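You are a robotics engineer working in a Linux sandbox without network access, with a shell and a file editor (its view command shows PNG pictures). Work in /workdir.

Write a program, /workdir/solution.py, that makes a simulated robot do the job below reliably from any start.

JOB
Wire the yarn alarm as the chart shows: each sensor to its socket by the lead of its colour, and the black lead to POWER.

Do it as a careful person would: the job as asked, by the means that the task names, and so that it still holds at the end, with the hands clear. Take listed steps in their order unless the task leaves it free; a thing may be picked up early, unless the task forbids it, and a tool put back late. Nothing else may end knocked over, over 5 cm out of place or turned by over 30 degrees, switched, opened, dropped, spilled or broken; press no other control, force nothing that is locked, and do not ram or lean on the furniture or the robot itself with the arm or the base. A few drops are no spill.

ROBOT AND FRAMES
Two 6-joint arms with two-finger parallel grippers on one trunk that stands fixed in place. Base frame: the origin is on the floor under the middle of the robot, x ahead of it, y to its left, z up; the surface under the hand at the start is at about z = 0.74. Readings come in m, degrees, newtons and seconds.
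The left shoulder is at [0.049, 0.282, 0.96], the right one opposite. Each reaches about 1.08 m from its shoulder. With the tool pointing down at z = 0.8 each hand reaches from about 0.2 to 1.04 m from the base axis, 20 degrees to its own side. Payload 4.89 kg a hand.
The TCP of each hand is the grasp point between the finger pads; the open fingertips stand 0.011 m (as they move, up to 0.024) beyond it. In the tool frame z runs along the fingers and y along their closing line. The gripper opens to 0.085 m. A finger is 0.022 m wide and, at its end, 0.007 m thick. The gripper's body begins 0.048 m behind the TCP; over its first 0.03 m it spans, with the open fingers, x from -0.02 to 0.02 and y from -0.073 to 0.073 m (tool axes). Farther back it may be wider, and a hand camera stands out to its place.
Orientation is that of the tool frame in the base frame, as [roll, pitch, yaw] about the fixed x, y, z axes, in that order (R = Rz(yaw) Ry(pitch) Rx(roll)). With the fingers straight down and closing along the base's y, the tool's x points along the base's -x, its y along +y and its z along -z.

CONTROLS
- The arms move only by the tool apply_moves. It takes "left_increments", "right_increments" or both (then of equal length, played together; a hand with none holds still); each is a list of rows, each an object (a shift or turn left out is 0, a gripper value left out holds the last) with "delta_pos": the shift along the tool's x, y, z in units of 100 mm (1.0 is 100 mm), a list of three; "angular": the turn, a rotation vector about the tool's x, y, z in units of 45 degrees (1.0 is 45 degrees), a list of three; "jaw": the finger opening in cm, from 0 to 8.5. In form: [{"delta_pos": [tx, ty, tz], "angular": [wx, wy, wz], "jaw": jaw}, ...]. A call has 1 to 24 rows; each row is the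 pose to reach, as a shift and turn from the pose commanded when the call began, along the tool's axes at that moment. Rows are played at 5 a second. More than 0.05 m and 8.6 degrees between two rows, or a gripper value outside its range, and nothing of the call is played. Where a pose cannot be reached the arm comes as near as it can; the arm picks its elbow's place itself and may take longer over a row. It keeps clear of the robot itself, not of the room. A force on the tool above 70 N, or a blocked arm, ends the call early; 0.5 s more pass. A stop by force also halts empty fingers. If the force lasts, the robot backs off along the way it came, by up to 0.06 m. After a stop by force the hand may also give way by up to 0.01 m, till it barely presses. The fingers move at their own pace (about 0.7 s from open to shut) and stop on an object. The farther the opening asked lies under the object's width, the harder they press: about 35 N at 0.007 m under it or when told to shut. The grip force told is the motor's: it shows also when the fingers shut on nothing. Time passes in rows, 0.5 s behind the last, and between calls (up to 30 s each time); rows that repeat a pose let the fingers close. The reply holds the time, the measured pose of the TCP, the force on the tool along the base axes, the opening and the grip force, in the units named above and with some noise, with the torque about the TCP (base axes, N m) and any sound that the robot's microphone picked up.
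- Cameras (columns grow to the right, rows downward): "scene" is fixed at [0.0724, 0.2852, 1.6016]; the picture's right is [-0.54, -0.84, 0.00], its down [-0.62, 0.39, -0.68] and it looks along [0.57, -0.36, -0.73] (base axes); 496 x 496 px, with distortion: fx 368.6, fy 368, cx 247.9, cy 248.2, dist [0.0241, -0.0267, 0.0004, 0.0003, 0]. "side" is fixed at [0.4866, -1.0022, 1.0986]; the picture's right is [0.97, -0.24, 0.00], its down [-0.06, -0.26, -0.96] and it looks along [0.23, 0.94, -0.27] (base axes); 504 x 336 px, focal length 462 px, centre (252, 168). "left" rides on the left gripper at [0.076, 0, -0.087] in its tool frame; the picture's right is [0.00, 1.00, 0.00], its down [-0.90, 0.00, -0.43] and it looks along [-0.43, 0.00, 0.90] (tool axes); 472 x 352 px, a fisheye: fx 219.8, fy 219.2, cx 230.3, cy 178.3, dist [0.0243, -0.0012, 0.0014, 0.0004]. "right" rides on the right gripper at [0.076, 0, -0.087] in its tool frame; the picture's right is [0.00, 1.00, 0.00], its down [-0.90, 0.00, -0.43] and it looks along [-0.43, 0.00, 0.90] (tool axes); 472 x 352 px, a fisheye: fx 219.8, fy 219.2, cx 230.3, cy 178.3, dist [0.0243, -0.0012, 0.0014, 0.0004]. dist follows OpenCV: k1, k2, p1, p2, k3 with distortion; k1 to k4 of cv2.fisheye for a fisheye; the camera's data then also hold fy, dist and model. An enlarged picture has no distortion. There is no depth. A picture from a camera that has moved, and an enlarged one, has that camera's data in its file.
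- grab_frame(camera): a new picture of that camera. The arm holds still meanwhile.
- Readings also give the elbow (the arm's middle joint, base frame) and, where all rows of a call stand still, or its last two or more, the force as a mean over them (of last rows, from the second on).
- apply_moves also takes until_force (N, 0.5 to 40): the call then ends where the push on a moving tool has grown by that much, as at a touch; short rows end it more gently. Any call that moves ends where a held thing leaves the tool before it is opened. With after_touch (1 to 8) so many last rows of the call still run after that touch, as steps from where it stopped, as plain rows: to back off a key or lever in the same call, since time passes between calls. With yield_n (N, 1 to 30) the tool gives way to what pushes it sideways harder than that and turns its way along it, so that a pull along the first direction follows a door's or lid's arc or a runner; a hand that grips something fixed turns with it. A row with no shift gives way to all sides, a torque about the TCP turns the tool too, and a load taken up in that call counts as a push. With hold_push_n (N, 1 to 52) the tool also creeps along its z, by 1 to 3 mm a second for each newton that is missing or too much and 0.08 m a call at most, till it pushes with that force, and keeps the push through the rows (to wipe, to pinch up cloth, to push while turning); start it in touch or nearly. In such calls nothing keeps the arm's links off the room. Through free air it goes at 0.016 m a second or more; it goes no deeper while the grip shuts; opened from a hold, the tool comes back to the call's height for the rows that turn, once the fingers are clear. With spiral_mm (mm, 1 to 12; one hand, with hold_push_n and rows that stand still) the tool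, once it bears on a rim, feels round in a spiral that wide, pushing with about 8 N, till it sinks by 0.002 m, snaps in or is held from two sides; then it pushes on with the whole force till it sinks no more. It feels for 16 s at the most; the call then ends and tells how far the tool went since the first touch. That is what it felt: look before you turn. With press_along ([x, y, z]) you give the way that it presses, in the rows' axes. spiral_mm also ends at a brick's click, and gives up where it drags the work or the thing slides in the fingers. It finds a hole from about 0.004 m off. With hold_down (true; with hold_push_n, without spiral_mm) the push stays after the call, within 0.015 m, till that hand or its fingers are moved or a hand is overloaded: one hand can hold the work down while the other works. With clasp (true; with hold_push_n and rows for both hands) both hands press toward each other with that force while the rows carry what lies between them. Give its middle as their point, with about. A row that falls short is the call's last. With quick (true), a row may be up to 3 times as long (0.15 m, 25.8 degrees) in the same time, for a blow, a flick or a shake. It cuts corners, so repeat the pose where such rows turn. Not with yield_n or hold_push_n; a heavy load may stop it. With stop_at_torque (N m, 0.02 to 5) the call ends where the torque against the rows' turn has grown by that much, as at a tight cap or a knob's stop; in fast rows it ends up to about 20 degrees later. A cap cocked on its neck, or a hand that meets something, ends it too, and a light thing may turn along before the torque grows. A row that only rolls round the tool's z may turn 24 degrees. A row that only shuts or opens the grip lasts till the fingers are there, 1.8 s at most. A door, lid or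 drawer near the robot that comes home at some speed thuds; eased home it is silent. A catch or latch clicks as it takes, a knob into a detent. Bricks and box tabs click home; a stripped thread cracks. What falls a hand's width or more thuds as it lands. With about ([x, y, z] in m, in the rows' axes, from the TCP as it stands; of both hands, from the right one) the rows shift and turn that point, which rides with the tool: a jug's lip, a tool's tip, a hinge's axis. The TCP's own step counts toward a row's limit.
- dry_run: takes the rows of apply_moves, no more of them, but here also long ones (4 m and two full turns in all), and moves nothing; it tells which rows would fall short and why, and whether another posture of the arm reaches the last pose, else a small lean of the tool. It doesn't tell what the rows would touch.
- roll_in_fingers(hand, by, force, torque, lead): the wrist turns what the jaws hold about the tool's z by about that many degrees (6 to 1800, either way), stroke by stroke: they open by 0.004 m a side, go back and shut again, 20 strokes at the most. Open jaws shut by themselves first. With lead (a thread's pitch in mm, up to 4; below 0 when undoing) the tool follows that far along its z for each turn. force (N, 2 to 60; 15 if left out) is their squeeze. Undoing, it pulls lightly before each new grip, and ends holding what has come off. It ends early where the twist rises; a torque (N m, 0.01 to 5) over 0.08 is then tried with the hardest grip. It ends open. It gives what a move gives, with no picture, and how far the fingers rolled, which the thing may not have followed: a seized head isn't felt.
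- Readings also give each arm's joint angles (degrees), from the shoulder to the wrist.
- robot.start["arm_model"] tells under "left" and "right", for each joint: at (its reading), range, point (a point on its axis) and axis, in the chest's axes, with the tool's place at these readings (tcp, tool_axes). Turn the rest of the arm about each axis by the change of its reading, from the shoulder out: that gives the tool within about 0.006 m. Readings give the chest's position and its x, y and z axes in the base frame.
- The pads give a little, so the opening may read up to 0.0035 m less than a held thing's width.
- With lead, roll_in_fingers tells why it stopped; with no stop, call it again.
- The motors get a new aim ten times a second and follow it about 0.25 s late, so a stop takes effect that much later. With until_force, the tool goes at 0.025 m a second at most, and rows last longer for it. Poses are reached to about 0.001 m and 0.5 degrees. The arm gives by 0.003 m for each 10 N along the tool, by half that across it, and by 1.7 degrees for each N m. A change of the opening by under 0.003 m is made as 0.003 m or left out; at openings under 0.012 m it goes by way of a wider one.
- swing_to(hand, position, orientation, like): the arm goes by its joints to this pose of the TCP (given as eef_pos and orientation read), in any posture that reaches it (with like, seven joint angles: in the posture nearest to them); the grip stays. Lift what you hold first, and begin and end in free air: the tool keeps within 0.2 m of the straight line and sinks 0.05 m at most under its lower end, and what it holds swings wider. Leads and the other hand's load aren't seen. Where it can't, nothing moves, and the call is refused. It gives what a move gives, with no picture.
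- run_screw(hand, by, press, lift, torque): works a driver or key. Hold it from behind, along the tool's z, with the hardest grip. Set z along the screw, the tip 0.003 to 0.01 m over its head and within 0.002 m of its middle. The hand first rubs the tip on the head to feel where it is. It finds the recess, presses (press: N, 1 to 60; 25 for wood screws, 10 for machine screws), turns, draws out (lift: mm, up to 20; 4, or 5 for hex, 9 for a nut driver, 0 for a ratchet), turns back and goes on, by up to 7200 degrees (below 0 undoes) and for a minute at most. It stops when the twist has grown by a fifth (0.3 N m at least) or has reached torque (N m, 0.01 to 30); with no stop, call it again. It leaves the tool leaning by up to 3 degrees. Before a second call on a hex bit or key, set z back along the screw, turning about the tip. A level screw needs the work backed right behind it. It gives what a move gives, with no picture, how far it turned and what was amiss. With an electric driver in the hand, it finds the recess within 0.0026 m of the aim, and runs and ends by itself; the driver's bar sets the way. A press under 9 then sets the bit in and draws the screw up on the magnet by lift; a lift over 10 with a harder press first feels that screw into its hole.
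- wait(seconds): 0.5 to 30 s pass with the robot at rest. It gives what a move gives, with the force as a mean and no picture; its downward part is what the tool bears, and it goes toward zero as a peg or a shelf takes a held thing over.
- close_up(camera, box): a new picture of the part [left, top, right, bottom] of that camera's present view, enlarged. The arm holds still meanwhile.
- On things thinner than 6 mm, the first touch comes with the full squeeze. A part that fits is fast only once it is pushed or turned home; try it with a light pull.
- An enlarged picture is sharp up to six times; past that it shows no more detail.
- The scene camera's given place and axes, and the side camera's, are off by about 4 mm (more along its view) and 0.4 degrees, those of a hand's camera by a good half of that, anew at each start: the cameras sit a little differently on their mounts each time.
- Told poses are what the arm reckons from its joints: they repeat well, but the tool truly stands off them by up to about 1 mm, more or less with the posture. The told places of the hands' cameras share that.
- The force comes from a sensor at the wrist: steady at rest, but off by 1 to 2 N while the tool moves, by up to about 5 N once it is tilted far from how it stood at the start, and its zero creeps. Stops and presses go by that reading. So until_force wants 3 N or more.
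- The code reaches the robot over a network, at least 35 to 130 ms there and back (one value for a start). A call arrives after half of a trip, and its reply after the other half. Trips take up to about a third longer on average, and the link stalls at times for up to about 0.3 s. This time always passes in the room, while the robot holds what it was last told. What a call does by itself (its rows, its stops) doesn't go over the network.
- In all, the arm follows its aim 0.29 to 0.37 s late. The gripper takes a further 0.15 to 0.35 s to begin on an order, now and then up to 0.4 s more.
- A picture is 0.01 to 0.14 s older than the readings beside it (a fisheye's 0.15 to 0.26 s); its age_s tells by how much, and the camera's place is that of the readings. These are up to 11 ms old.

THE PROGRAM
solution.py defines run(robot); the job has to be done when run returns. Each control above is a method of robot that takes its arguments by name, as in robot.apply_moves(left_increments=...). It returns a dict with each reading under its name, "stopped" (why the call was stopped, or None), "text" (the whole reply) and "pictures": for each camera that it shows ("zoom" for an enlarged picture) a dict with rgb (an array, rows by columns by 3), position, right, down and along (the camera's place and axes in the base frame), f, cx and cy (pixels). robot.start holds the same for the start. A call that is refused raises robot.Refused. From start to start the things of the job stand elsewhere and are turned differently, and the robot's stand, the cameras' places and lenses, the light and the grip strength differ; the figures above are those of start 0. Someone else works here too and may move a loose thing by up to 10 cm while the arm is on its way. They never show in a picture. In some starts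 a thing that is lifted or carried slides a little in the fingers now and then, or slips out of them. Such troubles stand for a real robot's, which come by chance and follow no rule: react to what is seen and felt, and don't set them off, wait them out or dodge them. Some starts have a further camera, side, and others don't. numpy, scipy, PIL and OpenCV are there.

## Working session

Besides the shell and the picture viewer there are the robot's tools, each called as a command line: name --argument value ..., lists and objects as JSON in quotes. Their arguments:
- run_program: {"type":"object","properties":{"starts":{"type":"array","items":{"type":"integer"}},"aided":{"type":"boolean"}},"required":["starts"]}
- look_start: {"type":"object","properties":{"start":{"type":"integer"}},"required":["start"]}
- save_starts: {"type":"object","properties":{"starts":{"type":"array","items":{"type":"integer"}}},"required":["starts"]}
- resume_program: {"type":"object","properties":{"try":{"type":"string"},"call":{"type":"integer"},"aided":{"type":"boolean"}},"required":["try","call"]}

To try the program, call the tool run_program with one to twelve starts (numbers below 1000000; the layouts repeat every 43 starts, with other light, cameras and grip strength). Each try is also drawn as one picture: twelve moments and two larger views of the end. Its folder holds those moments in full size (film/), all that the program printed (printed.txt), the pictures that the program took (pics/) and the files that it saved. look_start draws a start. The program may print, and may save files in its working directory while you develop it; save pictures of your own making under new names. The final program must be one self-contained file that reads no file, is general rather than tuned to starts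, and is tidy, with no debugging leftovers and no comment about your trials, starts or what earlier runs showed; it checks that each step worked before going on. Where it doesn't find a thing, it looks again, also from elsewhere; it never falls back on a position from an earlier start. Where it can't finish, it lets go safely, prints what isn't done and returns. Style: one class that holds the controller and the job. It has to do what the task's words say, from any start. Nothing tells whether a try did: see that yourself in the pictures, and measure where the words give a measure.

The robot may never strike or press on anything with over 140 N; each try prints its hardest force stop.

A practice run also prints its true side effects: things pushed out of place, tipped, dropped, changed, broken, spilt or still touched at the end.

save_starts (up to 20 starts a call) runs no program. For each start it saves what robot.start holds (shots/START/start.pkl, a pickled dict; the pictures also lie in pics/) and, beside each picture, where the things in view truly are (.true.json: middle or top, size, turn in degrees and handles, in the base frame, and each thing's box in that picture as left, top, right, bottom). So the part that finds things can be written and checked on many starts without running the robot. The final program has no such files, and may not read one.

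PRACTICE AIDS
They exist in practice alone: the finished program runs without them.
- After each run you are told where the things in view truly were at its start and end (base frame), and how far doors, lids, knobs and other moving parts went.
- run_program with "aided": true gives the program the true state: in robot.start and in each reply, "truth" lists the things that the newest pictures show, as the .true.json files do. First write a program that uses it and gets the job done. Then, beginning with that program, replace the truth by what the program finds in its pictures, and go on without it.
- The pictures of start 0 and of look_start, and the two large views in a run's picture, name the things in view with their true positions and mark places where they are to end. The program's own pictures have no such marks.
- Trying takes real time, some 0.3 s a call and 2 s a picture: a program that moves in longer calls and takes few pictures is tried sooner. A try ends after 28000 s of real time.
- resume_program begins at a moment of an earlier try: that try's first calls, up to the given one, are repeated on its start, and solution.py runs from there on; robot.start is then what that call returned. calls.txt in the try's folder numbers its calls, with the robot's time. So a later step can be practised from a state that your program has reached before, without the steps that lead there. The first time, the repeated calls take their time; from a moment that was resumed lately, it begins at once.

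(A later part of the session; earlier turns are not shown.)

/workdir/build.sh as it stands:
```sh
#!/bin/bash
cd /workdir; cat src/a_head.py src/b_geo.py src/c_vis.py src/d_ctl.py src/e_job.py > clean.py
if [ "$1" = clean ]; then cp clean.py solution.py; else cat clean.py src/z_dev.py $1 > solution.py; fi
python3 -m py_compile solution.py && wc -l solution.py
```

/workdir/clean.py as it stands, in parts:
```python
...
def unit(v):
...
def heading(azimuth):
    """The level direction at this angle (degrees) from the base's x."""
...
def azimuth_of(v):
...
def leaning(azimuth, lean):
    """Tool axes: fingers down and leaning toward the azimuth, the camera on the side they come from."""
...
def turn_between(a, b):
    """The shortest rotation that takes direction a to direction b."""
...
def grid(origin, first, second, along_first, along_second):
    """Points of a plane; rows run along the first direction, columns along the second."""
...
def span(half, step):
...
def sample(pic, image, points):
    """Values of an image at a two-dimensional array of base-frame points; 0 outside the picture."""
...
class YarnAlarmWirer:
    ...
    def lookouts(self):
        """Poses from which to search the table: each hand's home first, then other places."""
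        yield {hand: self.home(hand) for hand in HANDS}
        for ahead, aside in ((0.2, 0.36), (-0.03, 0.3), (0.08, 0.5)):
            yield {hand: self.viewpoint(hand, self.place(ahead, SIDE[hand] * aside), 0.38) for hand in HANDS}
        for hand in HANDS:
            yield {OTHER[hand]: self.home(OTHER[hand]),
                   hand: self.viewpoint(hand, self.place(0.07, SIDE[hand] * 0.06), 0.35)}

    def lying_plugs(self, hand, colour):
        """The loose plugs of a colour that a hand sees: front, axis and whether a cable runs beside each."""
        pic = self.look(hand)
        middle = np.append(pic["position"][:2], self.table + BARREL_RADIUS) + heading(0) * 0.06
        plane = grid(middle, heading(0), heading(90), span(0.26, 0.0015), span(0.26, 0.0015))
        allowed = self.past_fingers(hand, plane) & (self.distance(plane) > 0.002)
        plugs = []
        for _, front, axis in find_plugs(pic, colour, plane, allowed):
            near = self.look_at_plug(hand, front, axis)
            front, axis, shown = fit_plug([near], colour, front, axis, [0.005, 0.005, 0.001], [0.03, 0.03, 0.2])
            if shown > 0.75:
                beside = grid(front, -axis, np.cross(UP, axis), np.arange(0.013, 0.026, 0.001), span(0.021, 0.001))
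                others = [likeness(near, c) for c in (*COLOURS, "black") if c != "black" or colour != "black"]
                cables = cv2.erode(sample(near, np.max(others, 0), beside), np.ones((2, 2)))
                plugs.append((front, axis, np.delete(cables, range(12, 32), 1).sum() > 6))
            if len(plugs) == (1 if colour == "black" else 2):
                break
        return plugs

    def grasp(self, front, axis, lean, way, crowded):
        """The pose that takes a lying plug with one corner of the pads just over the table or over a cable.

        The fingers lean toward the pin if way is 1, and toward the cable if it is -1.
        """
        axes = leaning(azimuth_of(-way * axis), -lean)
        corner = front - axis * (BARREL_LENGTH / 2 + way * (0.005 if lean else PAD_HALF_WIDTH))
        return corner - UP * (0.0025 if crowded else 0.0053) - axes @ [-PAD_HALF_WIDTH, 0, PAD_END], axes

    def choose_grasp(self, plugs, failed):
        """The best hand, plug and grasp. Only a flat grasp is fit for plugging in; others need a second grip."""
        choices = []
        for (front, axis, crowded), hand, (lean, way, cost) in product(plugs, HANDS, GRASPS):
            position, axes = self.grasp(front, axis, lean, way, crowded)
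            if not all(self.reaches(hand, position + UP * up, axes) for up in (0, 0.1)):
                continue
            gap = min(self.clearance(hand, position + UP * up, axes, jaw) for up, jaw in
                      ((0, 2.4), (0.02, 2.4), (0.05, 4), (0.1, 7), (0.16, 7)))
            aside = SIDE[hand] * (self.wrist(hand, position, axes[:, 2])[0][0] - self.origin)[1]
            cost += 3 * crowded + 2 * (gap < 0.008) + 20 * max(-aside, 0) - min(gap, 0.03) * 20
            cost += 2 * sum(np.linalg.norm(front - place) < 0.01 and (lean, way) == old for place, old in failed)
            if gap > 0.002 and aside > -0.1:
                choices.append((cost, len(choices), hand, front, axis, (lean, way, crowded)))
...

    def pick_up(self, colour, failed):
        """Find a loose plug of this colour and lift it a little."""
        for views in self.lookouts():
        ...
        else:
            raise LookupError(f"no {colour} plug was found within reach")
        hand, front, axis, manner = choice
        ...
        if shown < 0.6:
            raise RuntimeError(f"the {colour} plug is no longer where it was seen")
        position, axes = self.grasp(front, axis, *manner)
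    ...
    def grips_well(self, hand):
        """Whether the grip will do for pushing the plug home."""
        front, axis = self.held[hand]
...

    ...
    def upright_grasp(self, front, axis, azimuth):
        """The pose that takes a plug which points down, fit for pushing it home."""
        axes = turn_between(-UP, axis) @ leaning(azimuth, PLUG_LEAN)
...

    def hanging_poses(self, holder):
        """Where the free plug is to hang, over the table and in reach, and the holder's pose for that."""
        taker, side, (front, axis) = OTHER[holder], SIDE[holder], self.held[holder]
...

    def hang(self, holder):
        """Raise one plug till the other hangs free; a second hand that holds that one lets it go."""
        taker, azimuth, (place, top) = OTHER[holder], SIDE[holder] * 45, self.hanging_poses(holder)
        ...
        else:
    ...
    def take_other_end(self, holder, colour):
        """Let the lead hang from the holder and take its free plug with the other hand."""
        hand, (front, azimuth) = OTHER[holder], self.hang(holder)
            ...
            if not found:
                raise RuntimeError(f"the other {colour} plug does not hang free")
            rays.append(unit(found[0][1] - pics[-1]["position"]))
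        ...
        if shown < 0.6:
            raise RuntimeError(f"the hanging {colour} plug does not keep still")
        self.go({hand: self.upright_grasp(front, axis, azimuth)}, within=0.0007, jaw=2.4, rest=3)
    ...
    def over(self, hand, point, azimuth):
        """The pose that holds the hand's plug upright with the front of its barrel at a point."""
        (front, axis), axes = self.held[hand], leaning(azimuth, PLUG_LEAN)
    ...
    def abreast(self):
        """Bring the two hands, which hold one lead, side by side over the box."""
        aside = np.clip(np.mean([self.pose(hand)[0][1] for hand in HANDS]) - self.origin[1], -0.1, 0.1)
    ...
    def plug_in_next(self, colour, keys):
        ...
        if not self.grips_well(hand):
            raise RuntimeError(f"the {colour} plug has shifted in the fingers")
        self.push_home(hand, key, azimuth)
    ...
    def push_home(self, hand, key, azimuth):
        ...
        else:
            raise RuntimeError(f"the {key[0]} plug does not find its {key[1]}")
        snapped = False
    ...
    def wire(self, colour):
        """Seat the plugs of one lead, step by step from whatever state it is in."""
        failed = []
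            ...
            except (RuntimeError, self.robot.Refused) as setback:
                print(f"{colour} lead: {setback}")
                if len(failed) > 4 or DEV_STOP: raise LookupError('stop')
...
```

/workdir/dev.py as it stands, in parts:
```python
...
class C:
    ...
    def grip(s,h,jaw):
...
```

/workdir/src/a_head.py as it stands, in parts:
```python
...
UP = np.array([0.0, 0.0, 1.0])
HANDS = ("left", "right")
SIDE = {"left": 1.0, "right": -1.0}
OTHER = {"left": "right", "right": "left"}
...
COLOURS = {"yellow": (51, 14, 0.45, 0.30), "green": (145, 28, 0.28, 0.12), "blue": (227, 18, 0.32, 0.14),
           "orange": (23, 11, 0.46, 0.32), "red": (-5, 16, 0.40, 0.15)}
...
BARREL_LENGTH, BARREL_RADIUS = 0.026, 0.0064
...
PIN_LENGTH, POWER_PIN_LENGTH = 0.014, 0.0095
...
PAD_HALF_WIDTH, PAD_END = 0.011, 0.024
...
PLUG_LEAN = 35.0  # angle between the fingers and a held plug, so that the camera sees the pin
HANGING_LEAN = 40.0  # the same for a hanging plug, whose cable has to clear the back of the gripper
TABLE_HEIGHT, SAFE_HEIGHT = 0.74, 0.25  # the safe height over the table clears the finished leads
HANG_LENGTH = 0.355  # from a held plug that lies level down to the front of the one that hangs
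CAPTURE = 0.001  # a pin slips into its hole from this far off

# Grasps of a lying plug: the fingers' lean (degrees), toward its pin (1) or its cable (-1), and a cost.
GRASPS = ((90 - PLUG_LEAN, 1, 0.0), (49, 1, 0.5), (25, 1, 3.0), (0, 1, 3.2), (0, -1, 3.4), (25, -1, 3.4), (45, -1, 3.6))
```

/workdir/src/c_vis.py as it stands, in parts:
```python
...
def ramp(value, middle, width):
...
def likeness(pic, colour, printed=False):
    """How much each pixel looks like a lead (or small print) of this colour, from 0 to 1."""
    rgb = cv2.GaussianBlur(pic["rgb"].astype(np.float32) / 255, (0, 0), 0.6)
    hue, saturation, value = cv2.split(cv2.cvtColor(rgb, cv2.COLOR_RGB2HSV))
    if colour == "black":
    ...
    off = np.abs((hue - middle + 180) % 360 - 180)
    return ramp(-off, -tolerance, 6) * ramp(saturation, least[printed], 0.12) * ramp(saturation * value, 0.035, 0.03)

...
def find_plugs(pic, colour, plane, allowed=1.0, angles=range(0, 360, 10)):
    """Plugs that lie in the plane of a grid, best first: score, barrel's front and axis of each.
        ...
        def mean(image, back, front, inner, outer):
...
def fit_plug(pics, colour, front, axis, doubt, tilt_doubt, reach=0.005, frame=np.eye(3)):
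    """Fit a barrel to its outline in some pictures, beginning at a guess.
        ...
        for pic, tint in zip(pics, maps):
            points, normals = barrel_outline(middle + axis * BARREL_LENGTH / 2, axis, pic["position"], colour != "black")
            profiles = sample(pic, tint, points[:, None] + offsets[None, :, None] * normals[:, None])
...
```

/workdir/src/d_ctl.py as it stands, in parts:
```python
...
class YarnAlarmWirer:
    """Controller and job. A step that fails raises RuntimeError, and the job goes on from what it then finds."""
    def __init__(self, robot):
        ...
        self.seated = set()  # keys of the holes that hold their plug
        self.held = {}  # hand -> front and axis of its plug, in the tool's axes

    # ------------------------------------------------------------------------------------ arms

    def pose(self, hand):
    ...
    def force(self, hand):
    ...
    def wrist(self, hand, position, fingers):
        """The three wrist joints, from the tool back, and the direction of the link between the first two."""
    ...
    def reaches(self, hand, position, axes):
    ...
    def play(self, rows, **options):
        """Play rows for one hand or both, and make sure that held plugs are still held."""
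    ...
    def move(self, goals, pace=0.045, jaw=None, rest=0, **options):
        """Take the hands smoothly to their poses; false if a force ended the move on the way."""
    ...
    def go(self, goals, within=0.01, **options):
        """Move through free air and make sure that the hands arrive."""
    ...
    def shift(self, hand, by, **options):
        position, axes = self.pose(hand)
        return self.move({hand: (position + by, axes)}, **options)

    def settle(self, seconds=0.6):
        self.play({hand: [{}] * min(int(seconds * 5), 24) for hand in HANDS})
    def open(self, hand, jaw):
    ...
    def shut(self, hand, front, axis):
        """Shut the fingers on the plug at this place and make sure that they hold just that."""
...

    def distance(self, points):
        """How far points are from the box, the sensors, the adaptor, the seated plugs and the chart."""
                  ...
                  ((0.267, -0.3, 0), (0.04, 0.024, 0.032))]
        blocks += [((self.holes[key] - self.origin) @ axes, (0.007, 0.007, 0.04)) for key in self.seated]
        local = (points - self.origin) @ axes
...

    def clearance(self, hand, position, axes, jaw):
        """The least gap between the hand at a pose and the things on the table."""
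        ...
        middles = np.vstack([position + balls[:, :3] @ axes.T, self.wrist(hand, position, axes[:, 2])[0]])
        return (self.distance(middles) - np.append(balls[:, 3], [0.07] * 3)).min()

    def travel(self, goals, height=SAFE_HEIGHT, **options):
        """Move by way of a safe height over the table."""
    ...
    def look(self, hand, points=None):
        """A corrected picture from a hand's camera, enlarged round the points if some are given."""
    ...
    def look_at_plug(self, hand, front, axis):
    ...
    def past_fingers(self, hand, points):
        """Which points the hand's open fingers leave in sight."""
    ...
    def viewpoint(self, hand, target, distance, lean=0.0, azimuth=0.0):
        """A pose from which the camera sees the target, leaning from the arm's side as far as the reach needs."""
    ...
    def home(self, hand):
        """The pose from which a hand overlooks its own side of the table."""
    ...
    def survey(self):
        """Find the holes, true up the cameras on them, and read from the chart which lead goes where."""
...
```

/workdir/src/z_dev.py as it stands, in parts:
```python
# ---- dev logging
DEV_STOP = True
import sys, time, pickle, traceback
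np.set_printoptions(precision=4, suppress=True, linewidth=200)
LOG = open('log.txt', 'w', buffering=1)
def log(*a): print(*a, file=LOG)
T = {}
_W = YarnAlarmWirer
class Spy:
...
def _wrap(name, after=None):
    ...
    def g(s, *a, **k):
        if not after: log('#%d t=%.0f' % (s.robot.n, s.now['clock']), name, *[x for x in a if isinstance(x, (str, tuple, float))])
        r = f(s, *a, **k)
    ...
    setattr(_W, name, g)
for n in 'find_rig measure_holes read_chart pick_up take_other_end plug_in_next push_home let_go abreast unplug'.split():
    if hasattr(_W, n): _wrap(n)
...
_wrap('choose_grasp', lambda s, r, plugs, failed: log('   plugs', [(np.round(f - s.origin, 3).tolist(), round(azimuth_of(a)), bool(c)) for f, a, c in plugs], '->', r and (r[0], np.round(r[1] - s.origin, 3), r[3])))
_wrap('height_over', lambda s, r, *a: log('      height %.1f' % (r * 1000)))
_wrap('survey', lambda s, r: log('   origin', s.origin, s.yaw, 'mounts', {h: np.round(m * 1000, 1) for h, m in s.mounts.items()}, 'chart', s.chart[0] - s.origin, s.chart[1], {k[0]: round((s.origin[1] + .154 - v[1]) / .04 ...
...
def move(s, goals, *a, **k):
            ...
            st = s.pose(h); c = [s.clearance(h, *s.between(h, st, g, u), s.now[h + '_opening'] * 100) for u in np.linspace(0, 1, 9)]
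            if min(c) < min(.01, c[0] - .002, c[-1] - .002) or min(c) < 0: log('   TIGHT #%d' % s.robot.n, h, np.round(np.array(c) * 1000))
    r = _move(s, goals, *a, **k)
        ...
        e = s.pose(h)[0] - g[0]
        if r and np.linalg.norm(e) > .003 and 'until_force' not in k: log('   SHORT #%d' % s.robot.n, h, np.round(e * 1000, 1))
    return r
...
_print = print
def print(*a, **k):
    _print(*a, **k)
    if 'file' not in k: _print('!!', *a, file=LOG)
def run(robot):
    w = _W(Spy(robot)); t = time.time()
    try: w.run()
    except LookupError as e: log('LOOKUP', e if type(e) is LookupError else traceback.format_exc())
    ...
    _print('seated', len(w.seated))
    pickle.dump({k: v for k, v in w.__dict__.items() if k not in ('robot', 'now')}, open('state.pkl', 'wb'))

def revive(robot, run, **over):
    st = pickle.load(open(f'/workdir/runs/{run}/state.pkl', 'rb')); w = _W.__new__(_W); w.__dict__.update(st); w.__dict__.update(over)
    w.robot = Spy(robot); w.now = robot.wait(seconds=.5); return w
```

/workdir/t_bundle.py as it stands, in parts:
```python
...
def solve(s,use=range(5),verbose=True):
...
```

View /workdir/v/a.png

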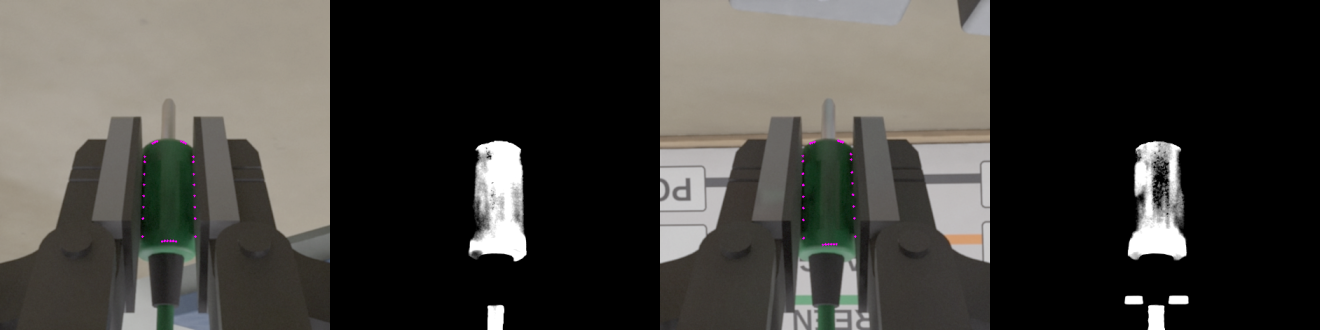

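```bash
cd /workdir && python3 - <<'EOF'
def sub(f, a, b):
    s = open(f).read(); assert s.count(a) == 1, (f, a, s.count(a)); open(f, 'w').write(s.replace(a, b))
sub('src/c_vis.py', "ramp(saturation * value, 0.035, 0.03)", "ramp(saturation * value, 0.022, 0.02)")
sub('src/c_vis.py', "(0, 0), 0.6)\n    hue", "(0, 0), max(0.6, pic[\"f\"] / 800))\n    hue")
sub('src/d_ctl.py', '''        self.held = {}  # hand -> front and axis of its plug, in the tool's axes
''', '''        self.held = {}  # hand -> front and axis of its plug, in the tool's axes
        self.spoilt = set()  # hands whose grip has proved unfit for plugging in
        self.overviews = {}  # hand -> its last picture of its side of the table
''')
sub('src/d_ctl.py', '''        position, axes = self.pose(hand)
        self.held[hand] = (axes.T @ (front - position) * [1, 0, 1], unit(axes.T @ axis * [1, 0, 1]))
''', '''        position, axes = self.pose(hand)
        self.held[hand] = (axes.T @ (front - position) * [1, 0, 1], unit(axes.T @ axis * [1, 0, 1]))
        self.spoilt.discard(hand)
''')
EOF
cat > src/e_job.py <<'EOF'

    # ------------------------------------------------------------------------------ picking up

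    def lookouts(self):
        """Poses from which to search the table: each hand's home first, then other places."""
        yield {hand: self.home(hand) for hand in HANDS}
        for ahead, aside in ((0.2, 0.36), (-0.03, 0.3), (0.08, 0.5)):
            yield {hand: self.viewpoint(hand, self.place(ahead, SIDE[hand] * aside), 0.38) for hand in HANDS}
        for hand in HANDS:
            yield {OTHER[hand]: self.home(OTHER[hand]),
                   hand: self.viewpoint(hand, self.place(0.07, SIDE[hand] * 0.06), 0.35)}

    def lying_plugs(self, hand, colour):
        """The loose plugs of a colour that a hand sees: front, axis and whether a cable runs beside each."""
        pic = self.overviews[hand] = self.look(hand)
        middle = np.append(pic["position"][:2], self.table + BARREL_RADIUS) + heading(0) * 0.06
        plane = grid(middle, heading(0), heading(90), span(0.26, 0.0015), span(0.26, 0.0015))
        allowed = self.past_fingers(hand, plane) & (self.distance(plane) > 0.002)
        plugs = []
        for _, front, axis in find_plugs(pic, colour, plane, allowed):
            near = self.look_at_plug(hand, front, axis)
            front, axis, shown = fit_plug([near], colour, front, axis, [0.005, 0.005, 0.001], [0.03, 0.03, 0.2])
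            if shown > 0.75:
                beside = grid(front, -axis, np.cross(UP, axis), np.arange(0.013, 0.026, 0.001), span(0.021, 0.001))
                others = [likeness(near, c) for c in (*COLOURS, "black") if c != "black" or colour != "black"]
                cables = cv2.erode(sample(near, np.max(others, 0), beside), np.ones((2, 2)))
                plugs.append((front, axis, np.delete(cables, range(12, 32), 1).sum() > 6))
            if len(plugs) == (1 if colour == "black" else 2):
                break
        return plugs

    def grasp(self, front, axis, lean, way, crowded):
        """The pose that takes a lying plug with one corner of the pads just over the table or over a cable.

        The fingers lean toward the pin if way is 1, and toward the cable if it is -1.
        """
        axes = leaning(azimuth_of(-way * axis), -lean)
        corner = front - axis * (BARREL_LENGTH / 2 + way * (0.005 if lean else PAD_HALF_WIDTH))
        return corner - UP * (0.0025 if crowded else 0.0053) - axes @ [-PAD_HALF_WIDTH, 0, PAD_END], axes

    def room(self, hand, position, axes):
        """The least gap round a hand that comes down to a pose on the table; below 0 if it can't get there."""
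        if not all(self.reaches(hand, position + UP * up, axes) for up in (0, 0.1)):
            return -1.0
        return min(self.clearance(hand, position + UP * up, axes, jaw)
                   for up, jaw in ((0, 2.4), (0.02, 2.4), (0.05, 4), (0.1, 7), (0.16, 7)))

    def choose_grasp(self, plugs, failed):
        """The best hand, plug and grasp. Only a flat grasp is fit for plugging in; others need a second grip."""
        choices = []
        for (front, axis, crowded), hand, (lean, way, cost) in product(plugs, HANDS, GRASPS):
            position, axes = self.grasp(front, axis, lean, way, crowded)
            gap = self.room(hand, position, axes)
            aside = SIDE[hand] * (self.wrist(hand, position, axes[:, 2])[0][0] - self.origin)[1]
            cost += 2 * crowded + 1.5 * (gap < 0.006) + 20 * max(-aside, 0) - min(gap, 0.03) * 20
            cost += 2 * sum(np.linalg.norm(front - place) < 0.01 and (lean, way) == old for place, old in failed)
            if gap > 0.002 and aside > -0.1:
                choices.append((cost, len(choices), hand, front, axis, (lean, way, crowded)))
        return min(choices)[2:] if choices else None

    def pick_up(self, colour, failed):
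        """Find a loose plug of this colour and lift it a little."""
        for views in self.lookouts():
            self.travel(views, within=0.03, jaw=8.5, rest=3)
            choice = self.choose_grasp([plug for hand in views for plug in self.lying_plugs(hand, colour)], failed)
            if choice:
                break
        else:
            raise RuntimeError(f"no {colour} plug was found within reach")
        hand, front, axis, manner = choice
        failed.append((front, manner[:2]))
        self.travel({OTHER[hand]: self.home(OTHER[hand])}, within=0.03)
        position, axes = self.grasp(front, axis, *manner)
        aside = max((axes[:, 1] * 0.035, axes[:, 1] * -0.035),
                    key=lambda v: self.clearance(hand, position + UP * 0.08 + v, axes, 7))
        self.travel({hand: (position + UP * 0.08 + aside, axes)}, height=0.2, jaw=7.0, rest=4)
        pics = [self.look_at_plug(hand, front, axis)]
        self.go({hand: (position + UP * 0.05, axes)}, jaw=4.0, rest=4)
        pics.append(self.look_at_plug(hand, front, axis))
        front, axis, shown = fit_plug(pics, colour, front, axis, [0.004, 0.004, 0.001], [0.03, 0.03, 0.1])
        if shown < 0.6:
            raise RuntimeError(f"the {colour} plug is no longer where it was seen")
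        position, axes = self.grasp(front, axis, *manner)
        self.go({hand: (position + UP * 0.02, axes)}, jaw=2.4, rest=4)
        if not self.move({hand: (position, axes)}, pace=0.003, until_force=4):
            self.shift(hand, UP * 0.002)
        self.shut(hand, front, axis)
        self.shift(hand, UP * 0.04, pace=0.01, rest=3)
        self.check_grip(hand, colour)
        failed.pop()

    def check_grip(self, hand, colour):
        """Measure how the plug now sits in the fingers; a plug that is not made out spoils the grip."""
        (position, axes), (front, axis) = self.pose(hand), self.held[hand]
        front, axis = position + axes @ front, axes @ axis
        frame = np.stack([np.cross(axes[:, 1], axis), axes[:, 1], axis], 1)
        pic, fits = self.look_at_plug(hand, front, axis), []
        for slide in (0, -0.004, 0.004, -0.008, 0.008):
            fits.append(fit_plug([pic], colour, front + axis * slide, axis, [0.0004, 0.001, 0.002],
                                 [0.008, 0.015, 0.008], reach=0.003, frame=frame))
            if fits[0][2] > 0.8:
                break
        front, axis, shown = max(fits, key=lambda fit: fit[2] + 0.1 * (fit is fits[0]))
        if shown > (0.25 if colour == "black" else 0.55):
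            self.held[hand] = (axes.T @ (front - position), axes.T @ axis)
        else:
            self.spoilt.add(hand)

    def grips_well(self, hand):
        """Whether the grip will do for pushing the plug home."""
        front, axis = self.held[hand]
        x, _, z = (front - np.outer(np.arange(0, BARREL_LENGTH, 0.0005), axis)).T
        bite = 0.0005 * np.sum((np.abs(x) < PAD_HALF_WIDTH) & (z < PAD_END))
        free = (front - [PAD_HALF_WIDTH, 0, PAD_END]) @ axis
        lean = np.degrees(np.arctan2(axis[0], axis[2]))
        return hand not in self.spoilt and bite > 0.007 and free > 0.001 and 20 < lean < 48

    def put_down(self, hand, colour):
        """Lay the held plug on a free spot, turned so that it can be taken with a flat grasp."""
        (held_front, held_axis), pic, choices = self.held[hand], self.overviews[hand], []
        busy = np.max([likeness(pic, c) for c in (*COLOURS, "black") if c != colour], 0)
        lean = np.degrees(np.arctan2(held_axis[0], held_axis[2]))
        for ahead, aside, turn in product((0.04, 0.08, 0.12), (0.2, 0.23, 0.26, 0.29), (-90, -60, -30)):
            front, axis = self.place(ahead, SIDE[hand] * aside, BARREL_RADIUS), heading(self.yaw + SIDE[hand] * turn)
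            axes = leaning(azimuth_of(-np.sign(lean) * axis), min(abs(lean) - 90, 90 - abs(lean)) * 1.0 if abs(lean) < 90 else 90 - abs(lean))
            pose = (front + UP * 0.003 - axes @ held_front, axes)
            gap = min(self.room(hand, *pose), self.room(hand, *self.grasp(front, axis, *GRASPS[0][:2], False)))
            under = sample(pic, busy, grid(front - axis * 0.02, axis, np.cross(UP, axis), span(0.04, 0.002), span(0.024, 0.002)))
            choices.append((20 * under.mean() + 10 * (gap < 0.004) + abs(turn + 90) / 300 + aside, len(choices), pose))
        position, axes = min(choices)[2]
        self.travel({hand: (position + UP * 0.03, axes)}, height=0.1, pace=0.02)
        self.move({hand: (position, axes)}, pace=0.004, until_force=4)
        self.open(hand, 2.4)
        self.shift(hand, UP * 0.05, pace=0.015)

    # --------------------------------------------------------------------------- the other end

    def upright_grasp(self, front, azimuth, lean=HANGING_LEAN, axis=-UP):
        """The pose that takes a plug which points down, fit for pushing it home."""
        axes = turn_between(-UP, axis) @ leaning(azimuth, lean)
        return front - axis * 0.009 - axes @ [0.005, 0, PAD_END], axes

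    def hanging_poses(self, holder):
        """Where the free plug is to hang, over the table and in reach, and the holder's pose for that."""
        taker, side, (front, axis) = OTHER[holder], SIDE[holder], self.held[holder]
        axes = leaning(side * 90, PLUG_LEAN - 90) if axis[0] > 0 else leaning(-side * 45, 45)
        rise = UP * (HANG_LENGTH + 0.04 * max((axes @ axis)[2], 0)) + axes @ axis * [0.075, 0.075, 0] - axes @ front
        for aside, ahead in product(np.arange(0.26, 0, -0.02), (0.06, 0.03)):
            place = self.place(ahead, side * aside, 0.15)
            beyond = self.upright_grasp(place + heading(side * 45) * 0.04, side * 45)
            if self.reaches(taker, *beyond) and self.reaches(holder, place + rise, axes):
                break
        return place, (place + rise, axes)

    def hang(self, holder):
        """Raise one plug till the other hangs free; a second hand that holds that one lets it go."""
        taker, side, (place, top) = OTHER[holder], SIDE[holder], self.hanging_poses(holder)
        if taker in self.held:
            self.abreast()
            beside = self.over(taker, place + UP * 0.17 - heading(side * 60) * 0.17, side * 45)
            self.go({holder: (top[0] - UP * 0.1, top[1]), taker: beside}, pace=0.03)
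            self.open(taker, 8.5)
            self.shift(taker, heading(side * 45) * -0.08)
        else:
            if self.pose(holder)[0][2] < self.table + 0.1:
                self.shift(holder, UP * 0.1, pace=0.02)
            above = np.append(self.pose(holder)[0][:2], top[0][2])
            above = next((p for p in np.linspace(above, top[0], 8) if self.reaches(holder, p, top[1])), top[0])
            self.go({holder: (above, top[1])}, pace=0.025)
        self.go({holder: top}, pace=0.015)
        return place

    def take_other_end(self, holder, colour):
        """Let the lead hang from the holder and take its free plug with the other hand."""
        hand, azimuth, front = OTHER[holder], SIDE[holder] * 45, self.hang(holder)
        position, axes = self.upright_grasp(front, azimuth)
        ahead, left, pics, rays = heading(azimuth), heading(azimuth + 90), [], []
        for aside in (-0.03, 0.03):
            view = (position - ahead * 0.11 + left * aside + UP * 0.04, axes)
            self.travel({hand: view}, height=SAFE_HEIGHT * (not pics), jaw=8.5, rest=5)
            plane = grid(front, -UP, left, span(0.13, 0.001), span(0.1, 0.001))
            pics.append(self.look(hand, [front + UP * 0.11, front - UP * 0.09]))
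            found = find_plugs(pics[-1], colour, plane, angles=range(-40, 41, 10))
            if not found:
                raise RuntimeError(f"the other {colour} plug does not hang free")
            rays.append(unit(found[0][1] - pics[-1]["position"]))
        across = [np.eye(3) - np.outer(ray, ray) for ray in rays]
        front = np.linalg.solve(sum(across), sum(m @ pic["position"] for m, pic in zip(across, pics)))
        front, axis, shown = fit_plug(pics, colour, front, found[0][2], 0.01, 0.2)
        if shown < 0.6 or axis[2] > -0.9:
            raise RuntimeError(f"the other {colour} plug does not hang straight")
        position, pics = self.upright_grasp(front, azimuth)[0], []
        for aside in (0.02, -0.02):
            self.go({hand: (position + left * aside - ahead * 0.025, axes)}, pace=0.015, jaw=8.5, rest=4)
            pics.append(self.look_at_plug(hand, front, axis))
        front, axis, shown = fit_plug(pics, colour, front, axis, 0.004, 0.1)
        if shown < 0.6:
            raise RuntimeError(f"the hanging {colour} plug does not keep still")
        position, axes = self.upright_grasp(front, azimuth, axis=axis if axis[2] > -0.99 else -UP)
        self.go({hand: (position - ahead * 0.02, axes)}, jaw=4.0)
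        self.go({hand: (position, axes)}, pace=0.008, rest=3)
        self.shut(hand, front, axis)
        self.check_grip(hand, colour)

    # ----------------------------------------------------------------------------- plugging in

    def over(self, hand, point, azimuth):
        """The pose that holds the hand's plug upright with the front of its barrel at a point."""
        if hand not in self.held:
            return self.upright_grasp(point, azimuth, PLUG_LEAN)
        (front, axis), axes = self.held[hand], leaning(azimuth, PLUG_LEAN)
        if self.grips_well(hand):
            axes = turn_between(axes @ axis, -UP) @ axes
        return point - axes @ front, axes

    def abreast(self):
        """Bring the two hands, which hold one lead, side by side over the box."""
        low = min(HANDS, key=lambda hand: self.pose(hand)[0][2])
        self.shift(low, UP * max(self.table + SAFE_HEIGHT - 0.02 - self.pose(low)[0][2], 0), pace=0.03)
        aside = np.clip(np.mean([self.pose(hand)[0][1] for hand in HANDS]) - self.origin[1], -0.1, 0.1)
        self.go({hand: self.over(hand, self.place(0.02, aside + SIDE[hand] * 0.1, SAFE_HEIGHT - 0.02), -SIDE[hand] * 25)
                 for hand in HANDS}, pace=0.03)

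    def approach(self, hand, key):
        """The cost of working at a hole with a hand, and the azimuth from which that is best done."""
        hole, choices = self.holes[key], []
        for azimuth in -SIDE[hand] * np.arange(-20, 61, 10):
            if all(self.reaches(hand, *self.over(hand, hole + UP * up, azimuth)) for up in (0, 0.1)):
                gap = self.clearance(hand, *self.over(hand, hole, azimuth), 2.4, but=key)
                choices.append((abs(azimuth + SIDE[hand] * 10) / 100 - 50 * min(gap, 0.012), azimuth))
        return min(choices, default=(np.inf, 0.0))

    def beside(self, hand, hole, height):
        """Where a hand keeps its end of the lead while the other hand is at a height over a hole."""
        point = hole + heading(self.yaw + 90) * SIDE[hand] * 0.18 - heading(self.yaw) * 0.06
        point[2] = max(hole[2] + height, self.table + 0.16)
        return self.over(hand, point, -SIDE[hand] * 35)

    def plug_in_next(self, colour, keys):
        """Push one held plug into its hole, the sensor's first, while a second hand keeps the other end clear."""
        key, choices = keys[0], []
        for hand in self.held:
            cost, azimuth = self.approach(hand, key)
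            if len(self.held) == 2:
                waiting = self.beside(OTHER[hand], self.holes[key], 0)[0]
                cost += self.approach(OTHER[hand], keys[1])[0] + 3 * abs((waiting - self.holes[keys[1]])[1])
                cost += sum(abs((waiting - self.holes[k])[1]) < 0.05 for k in self.seated) * 0.3
            choices.append((cost, hand, azimuth))
        cost, hand, azimuth = min(choices)
        if cost == np.inf:
            self.spoilt.update(self.held)
            raise RuntimeError(f"the {key[1]} for the {colour} plug is out of reach")
        hole, other = self.holes[key], OTHER[hand]
        if other in self.held:
            self.abreast()
        for height in self.way_to(hand, key, azimuth):
            goals = {hand: self.over(hand, hole + UP * height, azimuth)}
            if other in self.held:
                goals[other] = self.beside(other, hole, height)
            self.go(goals, pace=0.025, rest=3)
        self.check_grip(hand, colour)
        if not self.grips_well(hand):
            raise RuntimeError(f"the {colour} plug has shifted in the fingers")
        self.feel_into(hand, key, azimuth)
        self.push_home(hand, key, azimuth)

    def way_to(self, hand, key, azimuth):
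        """Lift a plug that has a way to go, as far as its cable allows; gives the heights to stop at over its hole."""
        if key[0] == "black":
            self.shift(hand, UP * max(self.table + 0.12 - self.pose(hand)[0][2], 0), pace=0.02)
            return 0.07, 0.03
        if len(self.held) == 1:
            position, axes = self.pose(hand)
            goal = self.over(hand, self.holes[key], azimuth)[0]
            self.go({hand: (np.append((2 * position + goal)[:2] / 3, self.table + SAFE_HEIGHT - 0.01), axes)}, pace=0.025)
        return 0.15, 0.03

    def tip(self, hand, key):
        """Where the tip of the held plug's pin is, seen from the mouth of a hole."""
        (position, axes), (front, axis) = self.pose(hand), self.held[hand]
        return position + axes @ (front + axis * (POWER_PIN_LENGTH if key[0] == "black" else PIN_LENGTH)) - self.holes[key]

    def feel_into(self, hand, key, azimuth):
        """Peck lightly where the hole is most likely to be, till the pin sinks in."""
        along, across = np.meshgrid(span(0.007, 0.00025), span(0.004, 0.00025), indexing="ij")
        places = along[..., None] * heading(azimuth) + across[..., None] * heading(azimuth + 90)
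        odds = (1 + (along / 0.003) ** 2 + (across / 0.0012) ** 2) ** -2.5
        self.go({hand: self.over(hand, self.holes[key] + UP * 0.02, azimuth)}, rest=3)
        for _ in range(30):
            aim = places[np.unravel_index(cv2.GaussianBlur(odds, (0, 0), 2.0).argmax(), odds.shape)]
            self.shift(hand, aim + UP * 0.003 - self.tip(hand, key), rest=3)
            idle = self.force(hand)
            for step in (0.004, 0.0015, 0.0015, 0.0015, 0.0015):
                self.shift(hand, -UP * step, pace=0.002, rest=3)
                if self.tip(hand, key)[2] < -0.0045:
                    return self.give_way(hand, idle)
                if (self.force(hand) - idle)[2] > 5:
                    break
            off = np.linalg.norm((places - self.tip(hand, key))[..., :2], axis=-1)
            odds *= 1 - 0.9 * np.exp(-(off / CAPTURE) ** 4)
            self.shift(hand, UP * 0.005)
        self.spoilt.add(hand)
        self.shift(hand, UP * 0.03)
        raise RuntimeError(f"the {key[0]} plug does not find its {key[1]}")

    def give_way(self, hand, idle):
        """Shift sideways till the hole no longer bears on the pin."""
        for _ in range(3):
            load = (self.force(hand) - idle) * [1, 1, 0]
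            if np.linalg.norm(load) < 1.5:
                break
            self.shift(hand, load * 0.00018, rest=3)

    def push(self, hand, depth, force):
        """Push straight down and ease off again; true if a plug was heard to snap in."""
        idle = self.force(hand)
        stopped = not self.shift(hand, -UP * depth, pace=0.002, rest=2, until_force=force)
        snapped = "snap" in str(self.now.get("heard"))
        if not stopped:
            self.shift(hand, UP * 0.0003 * max((self.force(hand) - idle)[2], 0), rest=2)
        return snapped

    def push_home(self, hand, key, azimuth):
        """Push the plug till it snaps in, by its barrel or else by its shoulder, and look that it is home."""
        (position, axes), hole = self.pose(hand), self.holes[key]
        height = (position + axes @ self.held[hand][0] - hole)[2]
        snapped = self.push(hand, height + 0.01, 22)
        self.seated.add(key)
        self.open(hand, 2.4)
        for _ in range(3):
            if not snapped:
                self.press_shoulder(hand, hole, azimuth)
            self.shift(hand, self.pose(hand)[1][:, 2] * -0.06, pace=0.015, rest=4)
            height = self.standing_height(hand, key)
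            if snapped and height is None or height is not None and height < 0.002:
                break
            snapped = False
        self.travel({hand: self.home(hand)}, within=0.03, jaw=8.5)

    def press_shoulder(self, hand, hole, azimuth):
        """Shut the fingers on the plug's boot and press on the back of its barrel."""
        axes = leaning(azimuth, PLUG_LEAN)
        self.go({hand: (hole + UP * (BARREL_LENGTH + 0.008) - axes @ [PAD_HALF_WIDTH - 0.001, 0, PAD_END], axes)},
                pace=0.01, rest=3)
        self.play({hand: [{"jaw": 0.0}] * 5})
        self.push(hand, 0.02, 32)
        self.open(hand, 2.4)

    def standing_height(self, hand, key):
        """How high the barrel of a plug stands over its hole, or None if no plug is seen there."""
        hole = self.holes[key]
        pic = self.look_at_plug(hand, hole, -UP)
        front, _, shown = fit_plug([pic], key[0], hole + UP * 0.002, -UP, [0.0006, 0.0006, 0.004], 0.02)
        return (front - hole)[2] if shown > 0.5 else None

    def unplug(self, key):
        """Take a seated plug out again, so as to get hold of its lead."""
        _, azimuth, hand = min((*self.approach(hand, key), hand) for hand in HANDS)
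        self.travel({OTHER[hand]: self.home(OTHER[hand])}, within=0.03, jaw=8.5)
        position, axes = self.over(hand, self.holes[key], azimuth)
        self.travel({hand: (position - axes[:, 2] * 0.06, axes)}, jaw=2.4, pace=0.03, rest=4)
        height = self.standing_height(hand, key)
        if height is None:
            self.seated.remove(key)
            raise RuntimeError(f"the {key[0]} plug is not in its {key[1]}")
        self.move({hand: (position + UP * (height + 0.002), axes)}, pace=0.005, until_force=6)
        self.shut(hand, self.holes[key] + UP * height, -UP)
        self.shift(hand, UP * 0.04, pace=0.004, rest=3)
        self.seated.remove(key)
        self.check_grip(hand, key[0])

    # --------------------------------------------------------------------------------- the job

    def missing(self, colour):
        """The holes that still lack their plug of this colour, the sensor first."""
        return [key for key in self.holes if key[0] == colour and key not in self.seated]

    def wire(self, colour):
        """Seat the plugs of one lead, step by step from whatever state it is in."""
        failed, setbacks, tries = [], 0, 0
        for _ in range(40):
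            keys, hands = self.missing(colour), sorted(self.held, key=self.grips_well)
            if not keys or setbacks > 8:
                break
            try:
                if not hands and len(keys) == 1 and colour != "black":
                    self.unplug(next(key for key in self.seated if key[0] == colour))
                elif not hands:
                    self.pick_up(colour, failed)
                elif len(hands) == len(keys) and self.grips_well(hands[0]):
                    self.plug_in_next(colour, keys)
                elif len(keys) == 1 or tries >= 2:
                    tries = 0
                    self.put_down(hands[0], colour)
                else:
                    tries += 1
                    self.take_other_end(hands[-1], colour)
                    tries = 0
            except (RuntimeError, self.robot.Refused) as setback:
                setbacks += 1
                print(f"{colour} lead: {setback}")

    def run(self):
        self.survey()
        for colour in (*COLOURS, "black"):
            self.wire(colour)


def run(robot):
    YarnAlarmWirer(robot).run()
EOF
python3 - <<'EOF'
def sub(f, a, b):
    s = open(f).read(); assert s.count(a) == 1, (f, a, s.count(a)); open(f, 'w').write(s.replace(a, b))
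f='/workdir/src/d_ctl.py'
sub(f, "def distance(self, points):", "def distance(self, points, but=None):")
sub(f, "(0.007, 0.007, 0.04)) for key in self.seated]", "(0.007, 0.007, 0.04)) for key in self.seated - {but}]")
sub(f, "def clearance(self, hand, position, axes, jaw):", "def clearance(self, hand, position, axes, jaw, but=None):")
sub(f, "self.distance(middles) -", "self.distance(middles, but) -")
sub('/workdir/src/e_job.py', "min(abs(lean) - 90, 90 - abs(lean)) * 1.0 if abs(lean) < 90 else 90 - abs(lean))", "0)")
f='/workdir/src/z_dev.py'
sub(f, "DEV_STOP = True\n", "MAX_SETBACKS = 3\n")
sub(f, "take_other_end plug_in_next push_home let_go abreast unplug", "take_other_end plug_in_next feel_into push_home press_shoulder put_down unplug inspect")
sub(f, "_wrap('height_over', lambda s, r, *a: log('      height %.1f' % (r * 1000)))", """_wrap('standing_height', lambda s, r, *a: log('   standing', r and round(r * 1000, 1)))
_wrap('push', lambda s, r, h, *a: log('   push', r, h in s.held and 'front h %.1f' % (1000 * ((s.pose(h)[0] + s.pose(h)[1] @ s.held[h][0])[2] - s.table))))
_shift = _W.shift; P = []
def shift(s, h, by, **k):
    fr = sys._getframe(1)
    if fr.f_code.co_name == 'feel_into' and by[2] == .005: P.append(np.round(s.tip(h, fr.f_locals['key']) @ np.stack([heading(fr.f_locals['azimuth']), heading(fr.f_locals['azimuth'] + 90), UP], 1) * 1000, 1).tolist())
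    return _shift(s, h, by, **k)
_W.shift = shift
_feel = _W.feel_into
def feel(s, h, key, az):
    P.clear()
    try: _feel(s, h, key, az)
    finally: log('   PECKS', len(P) + 1, key, h, P, '->', h in s.held and np.round(s.tip(h, key) @ np.stack([heading(az), heading(az + 90), UP], 1) * 1000, 1))
_W.feel_into = feel""")
sub(f, "if min(c) < min(.01, c[0] - .002, c[-1] - .002) or min(c) < 0:", "if min(c) < min(.01, c[0] - .002, c[-1] - .002) or min(c) < 0 and np.linalg.norm(st[0] - g[0]) > .03:")
sub(f, "np.linalg.norm(e) > .003 and", "np.linalg.norm(e) > .004 and")
sub(f, "    if 'file' not in k: _print('!!', *a, file=LOG)\n", """    if 'file' not in k:
        _print('!!', *a, file=LOG); T['setbacks'] = T.get('setbacks', 0) + 1
        if T['setbacks'] >= MAX_SETBACKS: raise LookupError('dev stop')
""")
sub(f, "    pickle.dump({k: v for k, v in w.__dict__.items() if k not in ('robot', 'now')}, open('state.pkl', 'wb'))\n", "    pickle.dump({k: v for k, v in w.__dict__.items() if k not in ('robot', 'now')}, open('state.pkl', 'wb')); pickle.dump(HIST, open('hist.pkl', 'wb'))\n")
sub(f, "        if not after: log(", "        if not after: HIST[s.robot.n] = (dict(s.held), set(s.seated), set(s.spoilt))\n        if not after: log(")
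sub(f, "T = {}\n", "T = {}; HIST = {}\n")
sub(f, "def revive(robot, run, **over):\n", "def revive(robot, run, call=None, **over):\n    if call: over = {**dict(zip(('held', 'seated', 'spoilt'), pickle.load(open(f'/workdir/runs/{run}/hist.pkl', 'rb'))[call])), **over}\n")
EOF
grep -n "axes = leaning(azimuth_of(-np.sign" src/e_job.py
```

```text
125:            axes = leaning(azimuth_of(-np.sign(lean) * axis), 0)
```

```bash
cd /workdir && python3 - <<'EOF'
def sub(f, a, b):
    s = open(f).read(); assert s.count(a) == 1, (f, a, s.count(a)); open(f, 'w').write(s.replace(a, b))
f='src/e_job.py'
sub(f, '''        lean = np.degrees(np.arctan2(held_axis[0], held_axis[2]))
        for ahead, aside, turn''', '''        way = np.sign(held_axis[0])
        lean = min(way * np.degrees(np.arcsin(held_axis[2])), 90 - PLUG_LEAN)
        for ahead, aside, turn''')
sub(f, "axes = leaning(azimuth_of(-np.sign(lean) * axis), 0)", "axes = leaning(azimuth_of(-way * axis), -lean)")
sub(f, '''            under = sample(pic, busy, grid(front - axis * 0.02, axis, np.cross(UP, axis), span(0.04, 0.002), span(0.024, 0.002)))
            choices.append((20 * under.mean() + 10 * (gap < 0.004) + abs(turn + 90) / 300 + aside, len(choices), pose))
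''', '''            spot = grid(front - axis * 0.02, axis, np.cross(UP, axis), span(0.04, 0.002), span(0.024, 0.002))
            cost = 20 * sample(pic, busy, spot).mean() + 10 * (gap < 0.004) + abs(turn + 90) / 300 + aside
            choices.append((cost, len(choices), pose))
''')
sub(f, "if self.pose(holder)[0][2] < self.table + 0.1:", "if self.pose(holder)[0][2] < self.table + 0.12:")
sub(f, '''        self.seated.add(key)
        self.open(hand, 2.4)
        for _ in range(3):
            if not snapped:
                self.press_shoulder(hand, hole, azimuth)
            self.shift(hand, self.pose(hand)[1][:, 2] * -0.06, pace=0.015, rest=4)
            height = self.standing_height(hand, key)
            if snapped and height is None or height is not None and height < 0.002:
                break
            snapped = False
        self.travel({hand: self.home(hand)}, within=0.03, jaw=8.5)
''', '''        self.open(hand, 2.4)
        for attempt in range(3):
            if attempt or not snapped:
                snapped = self.press_shoulder(hand, hole, azimuth)
            self.shift(hand, self.pose(hand)[1][:, 2] * -0.06, pace=0.015, rest=4)
            height = self.standing_height(hand, key)
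            if snapped if height is None else height < 0.002:
                self.seated.add(key)
                return self.travel({hand: self.home(hand)}, within=0.03, jaw=8.5)
            if height is None:
                break
        raise RuntimeError(f"the {key[0]} plug does not go home in its {key[1]}")
''')
sub(f, '''        self.push(hand, 0.02, 32)
        self.open(hand, 2.4)
''', '''        snapped = self.push(hand, 0.02, 32)
        self.open(hand, 2.4)
        return snapped
''')
s = open(f).read()
s = s[:s.index('    def wire(self, colour):')] + '''    def stand_back(self):
        """Take the empty hands out of the way."""
        for hand in HANDS:
            if hand not in self.held:
                if self.now[f"{hand}_opening"] < 0.02:
                    self.open(hand, 2.4)
                self.travel({hand: self.home(hand)}, within=0.03, jaw=8.5)

    def let_go(self, colour):
        """Give up all grips: a lead that is plugged in at one end is left there, another is laid on the table."""
        for hand in sorted(self.held, key=self.grips_well):
            if len(self.held) == 1 and len(self.missing(colour)) == (1 if colour == "black" else 2):
                self.put_down(hand, colour)
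            else:
                self.open(hand, 4.0)
                self.stand_back()

    def wire(self, colour):
        """Seat the plugs of one lead, step by step from whatever state it is in."""
        failed, setbacks, misses, upset = [], 0, 0, False
        for _ in range(40):
            keys, hands = self.missing(colour), sorted(self.held, key=self.grips_well)
            if not hands and (not keys or setbacks >= SETBACKS):
                break
            try:
                if upset:
                    self.stand_back()
                upset = False
                if not hands and len(keys) == 1 and colour != "black":
                    self.unplug(next(key for key in self.seated if key[0] == colour))
                elif not hands:
                    self.pick_up(colour, failed)
                elif len(hands) == len(keys) and self.grips_well(hands[0]) and setbacks < SETBACKS:
                    self.plug_in_next(colour, keys)
                elif len(keys) == 2 and misses < 2 and setbacks < SETBACKS:
                    misses += 1
                    self.take_other_end(hands[-1], colour)
                    misses = 0
                else:
                    misses = 0
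                    self.let_go(colour)
            except (RuntimeError, self.robot.Refused) as setback:
                setbacks, upset = setbacks + 1, True
                print(f"{colour} lead: {setback}")

    def inspect(self):
        """Look from several sides whether every plug still sits home; one that doesn't counts as missing."""
        doubtful = set(self.seated)
        for hand, azimuth in (("right", 0), ("left", -25), ("right", 25)):
            if doubtful:
                self.travel({hand: self.viewpoint(hand, self.place(0.05, 0, 0.06), 0.33, 50, azimuth)}, within=0.03, rest=4)
                heights = {key: self.standing_height(hand, key) for key in sorted(doubtful)}
                doubtful = {key for key, height in heights.items() if height is None or height > 0.002}
                self.stand_back()
        self.seated -= doubtful

    def run(self):
        try:
            self.survey()
            for _ in range(3):
                for colour in (*COLOURS, "black"):
                    self.wire(colour)
                self.stand_back()
                self.inspect()
                if self.seated == set(self.holes):
                    return print("All leads are plugged in.")
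            print("Not done:", ", ".join(f"{colour} {end}" for colour, end in self.holes.keys() - self.seated))
        except (RuntimeError, self.robot.Refused) as setback:
            print(f"Not done: the job was given up, as {setback}.")


def run(robot):
    YarnAlarmWirer(robot).run()
'''
open(f, 'w').write(s)
sub('src/a_head.py', "CAPTURE = 0.001  # a pin slips into its hole from this far off\n", "CAPTURE = 0.001  # a pin slips into its hole from this far off\nSETBACKS = 8  # after so many, a lead is left till the others are done\n")
sub('src/z_dev.py', "        if T['setbacks'] >= MAX_SETBACKS:", "        if T['setbacks'] >= MAX_SETBACKS and 'lead:' in a[0]:")
EOF
./build.sh
```

```text
1234 solution.py
```

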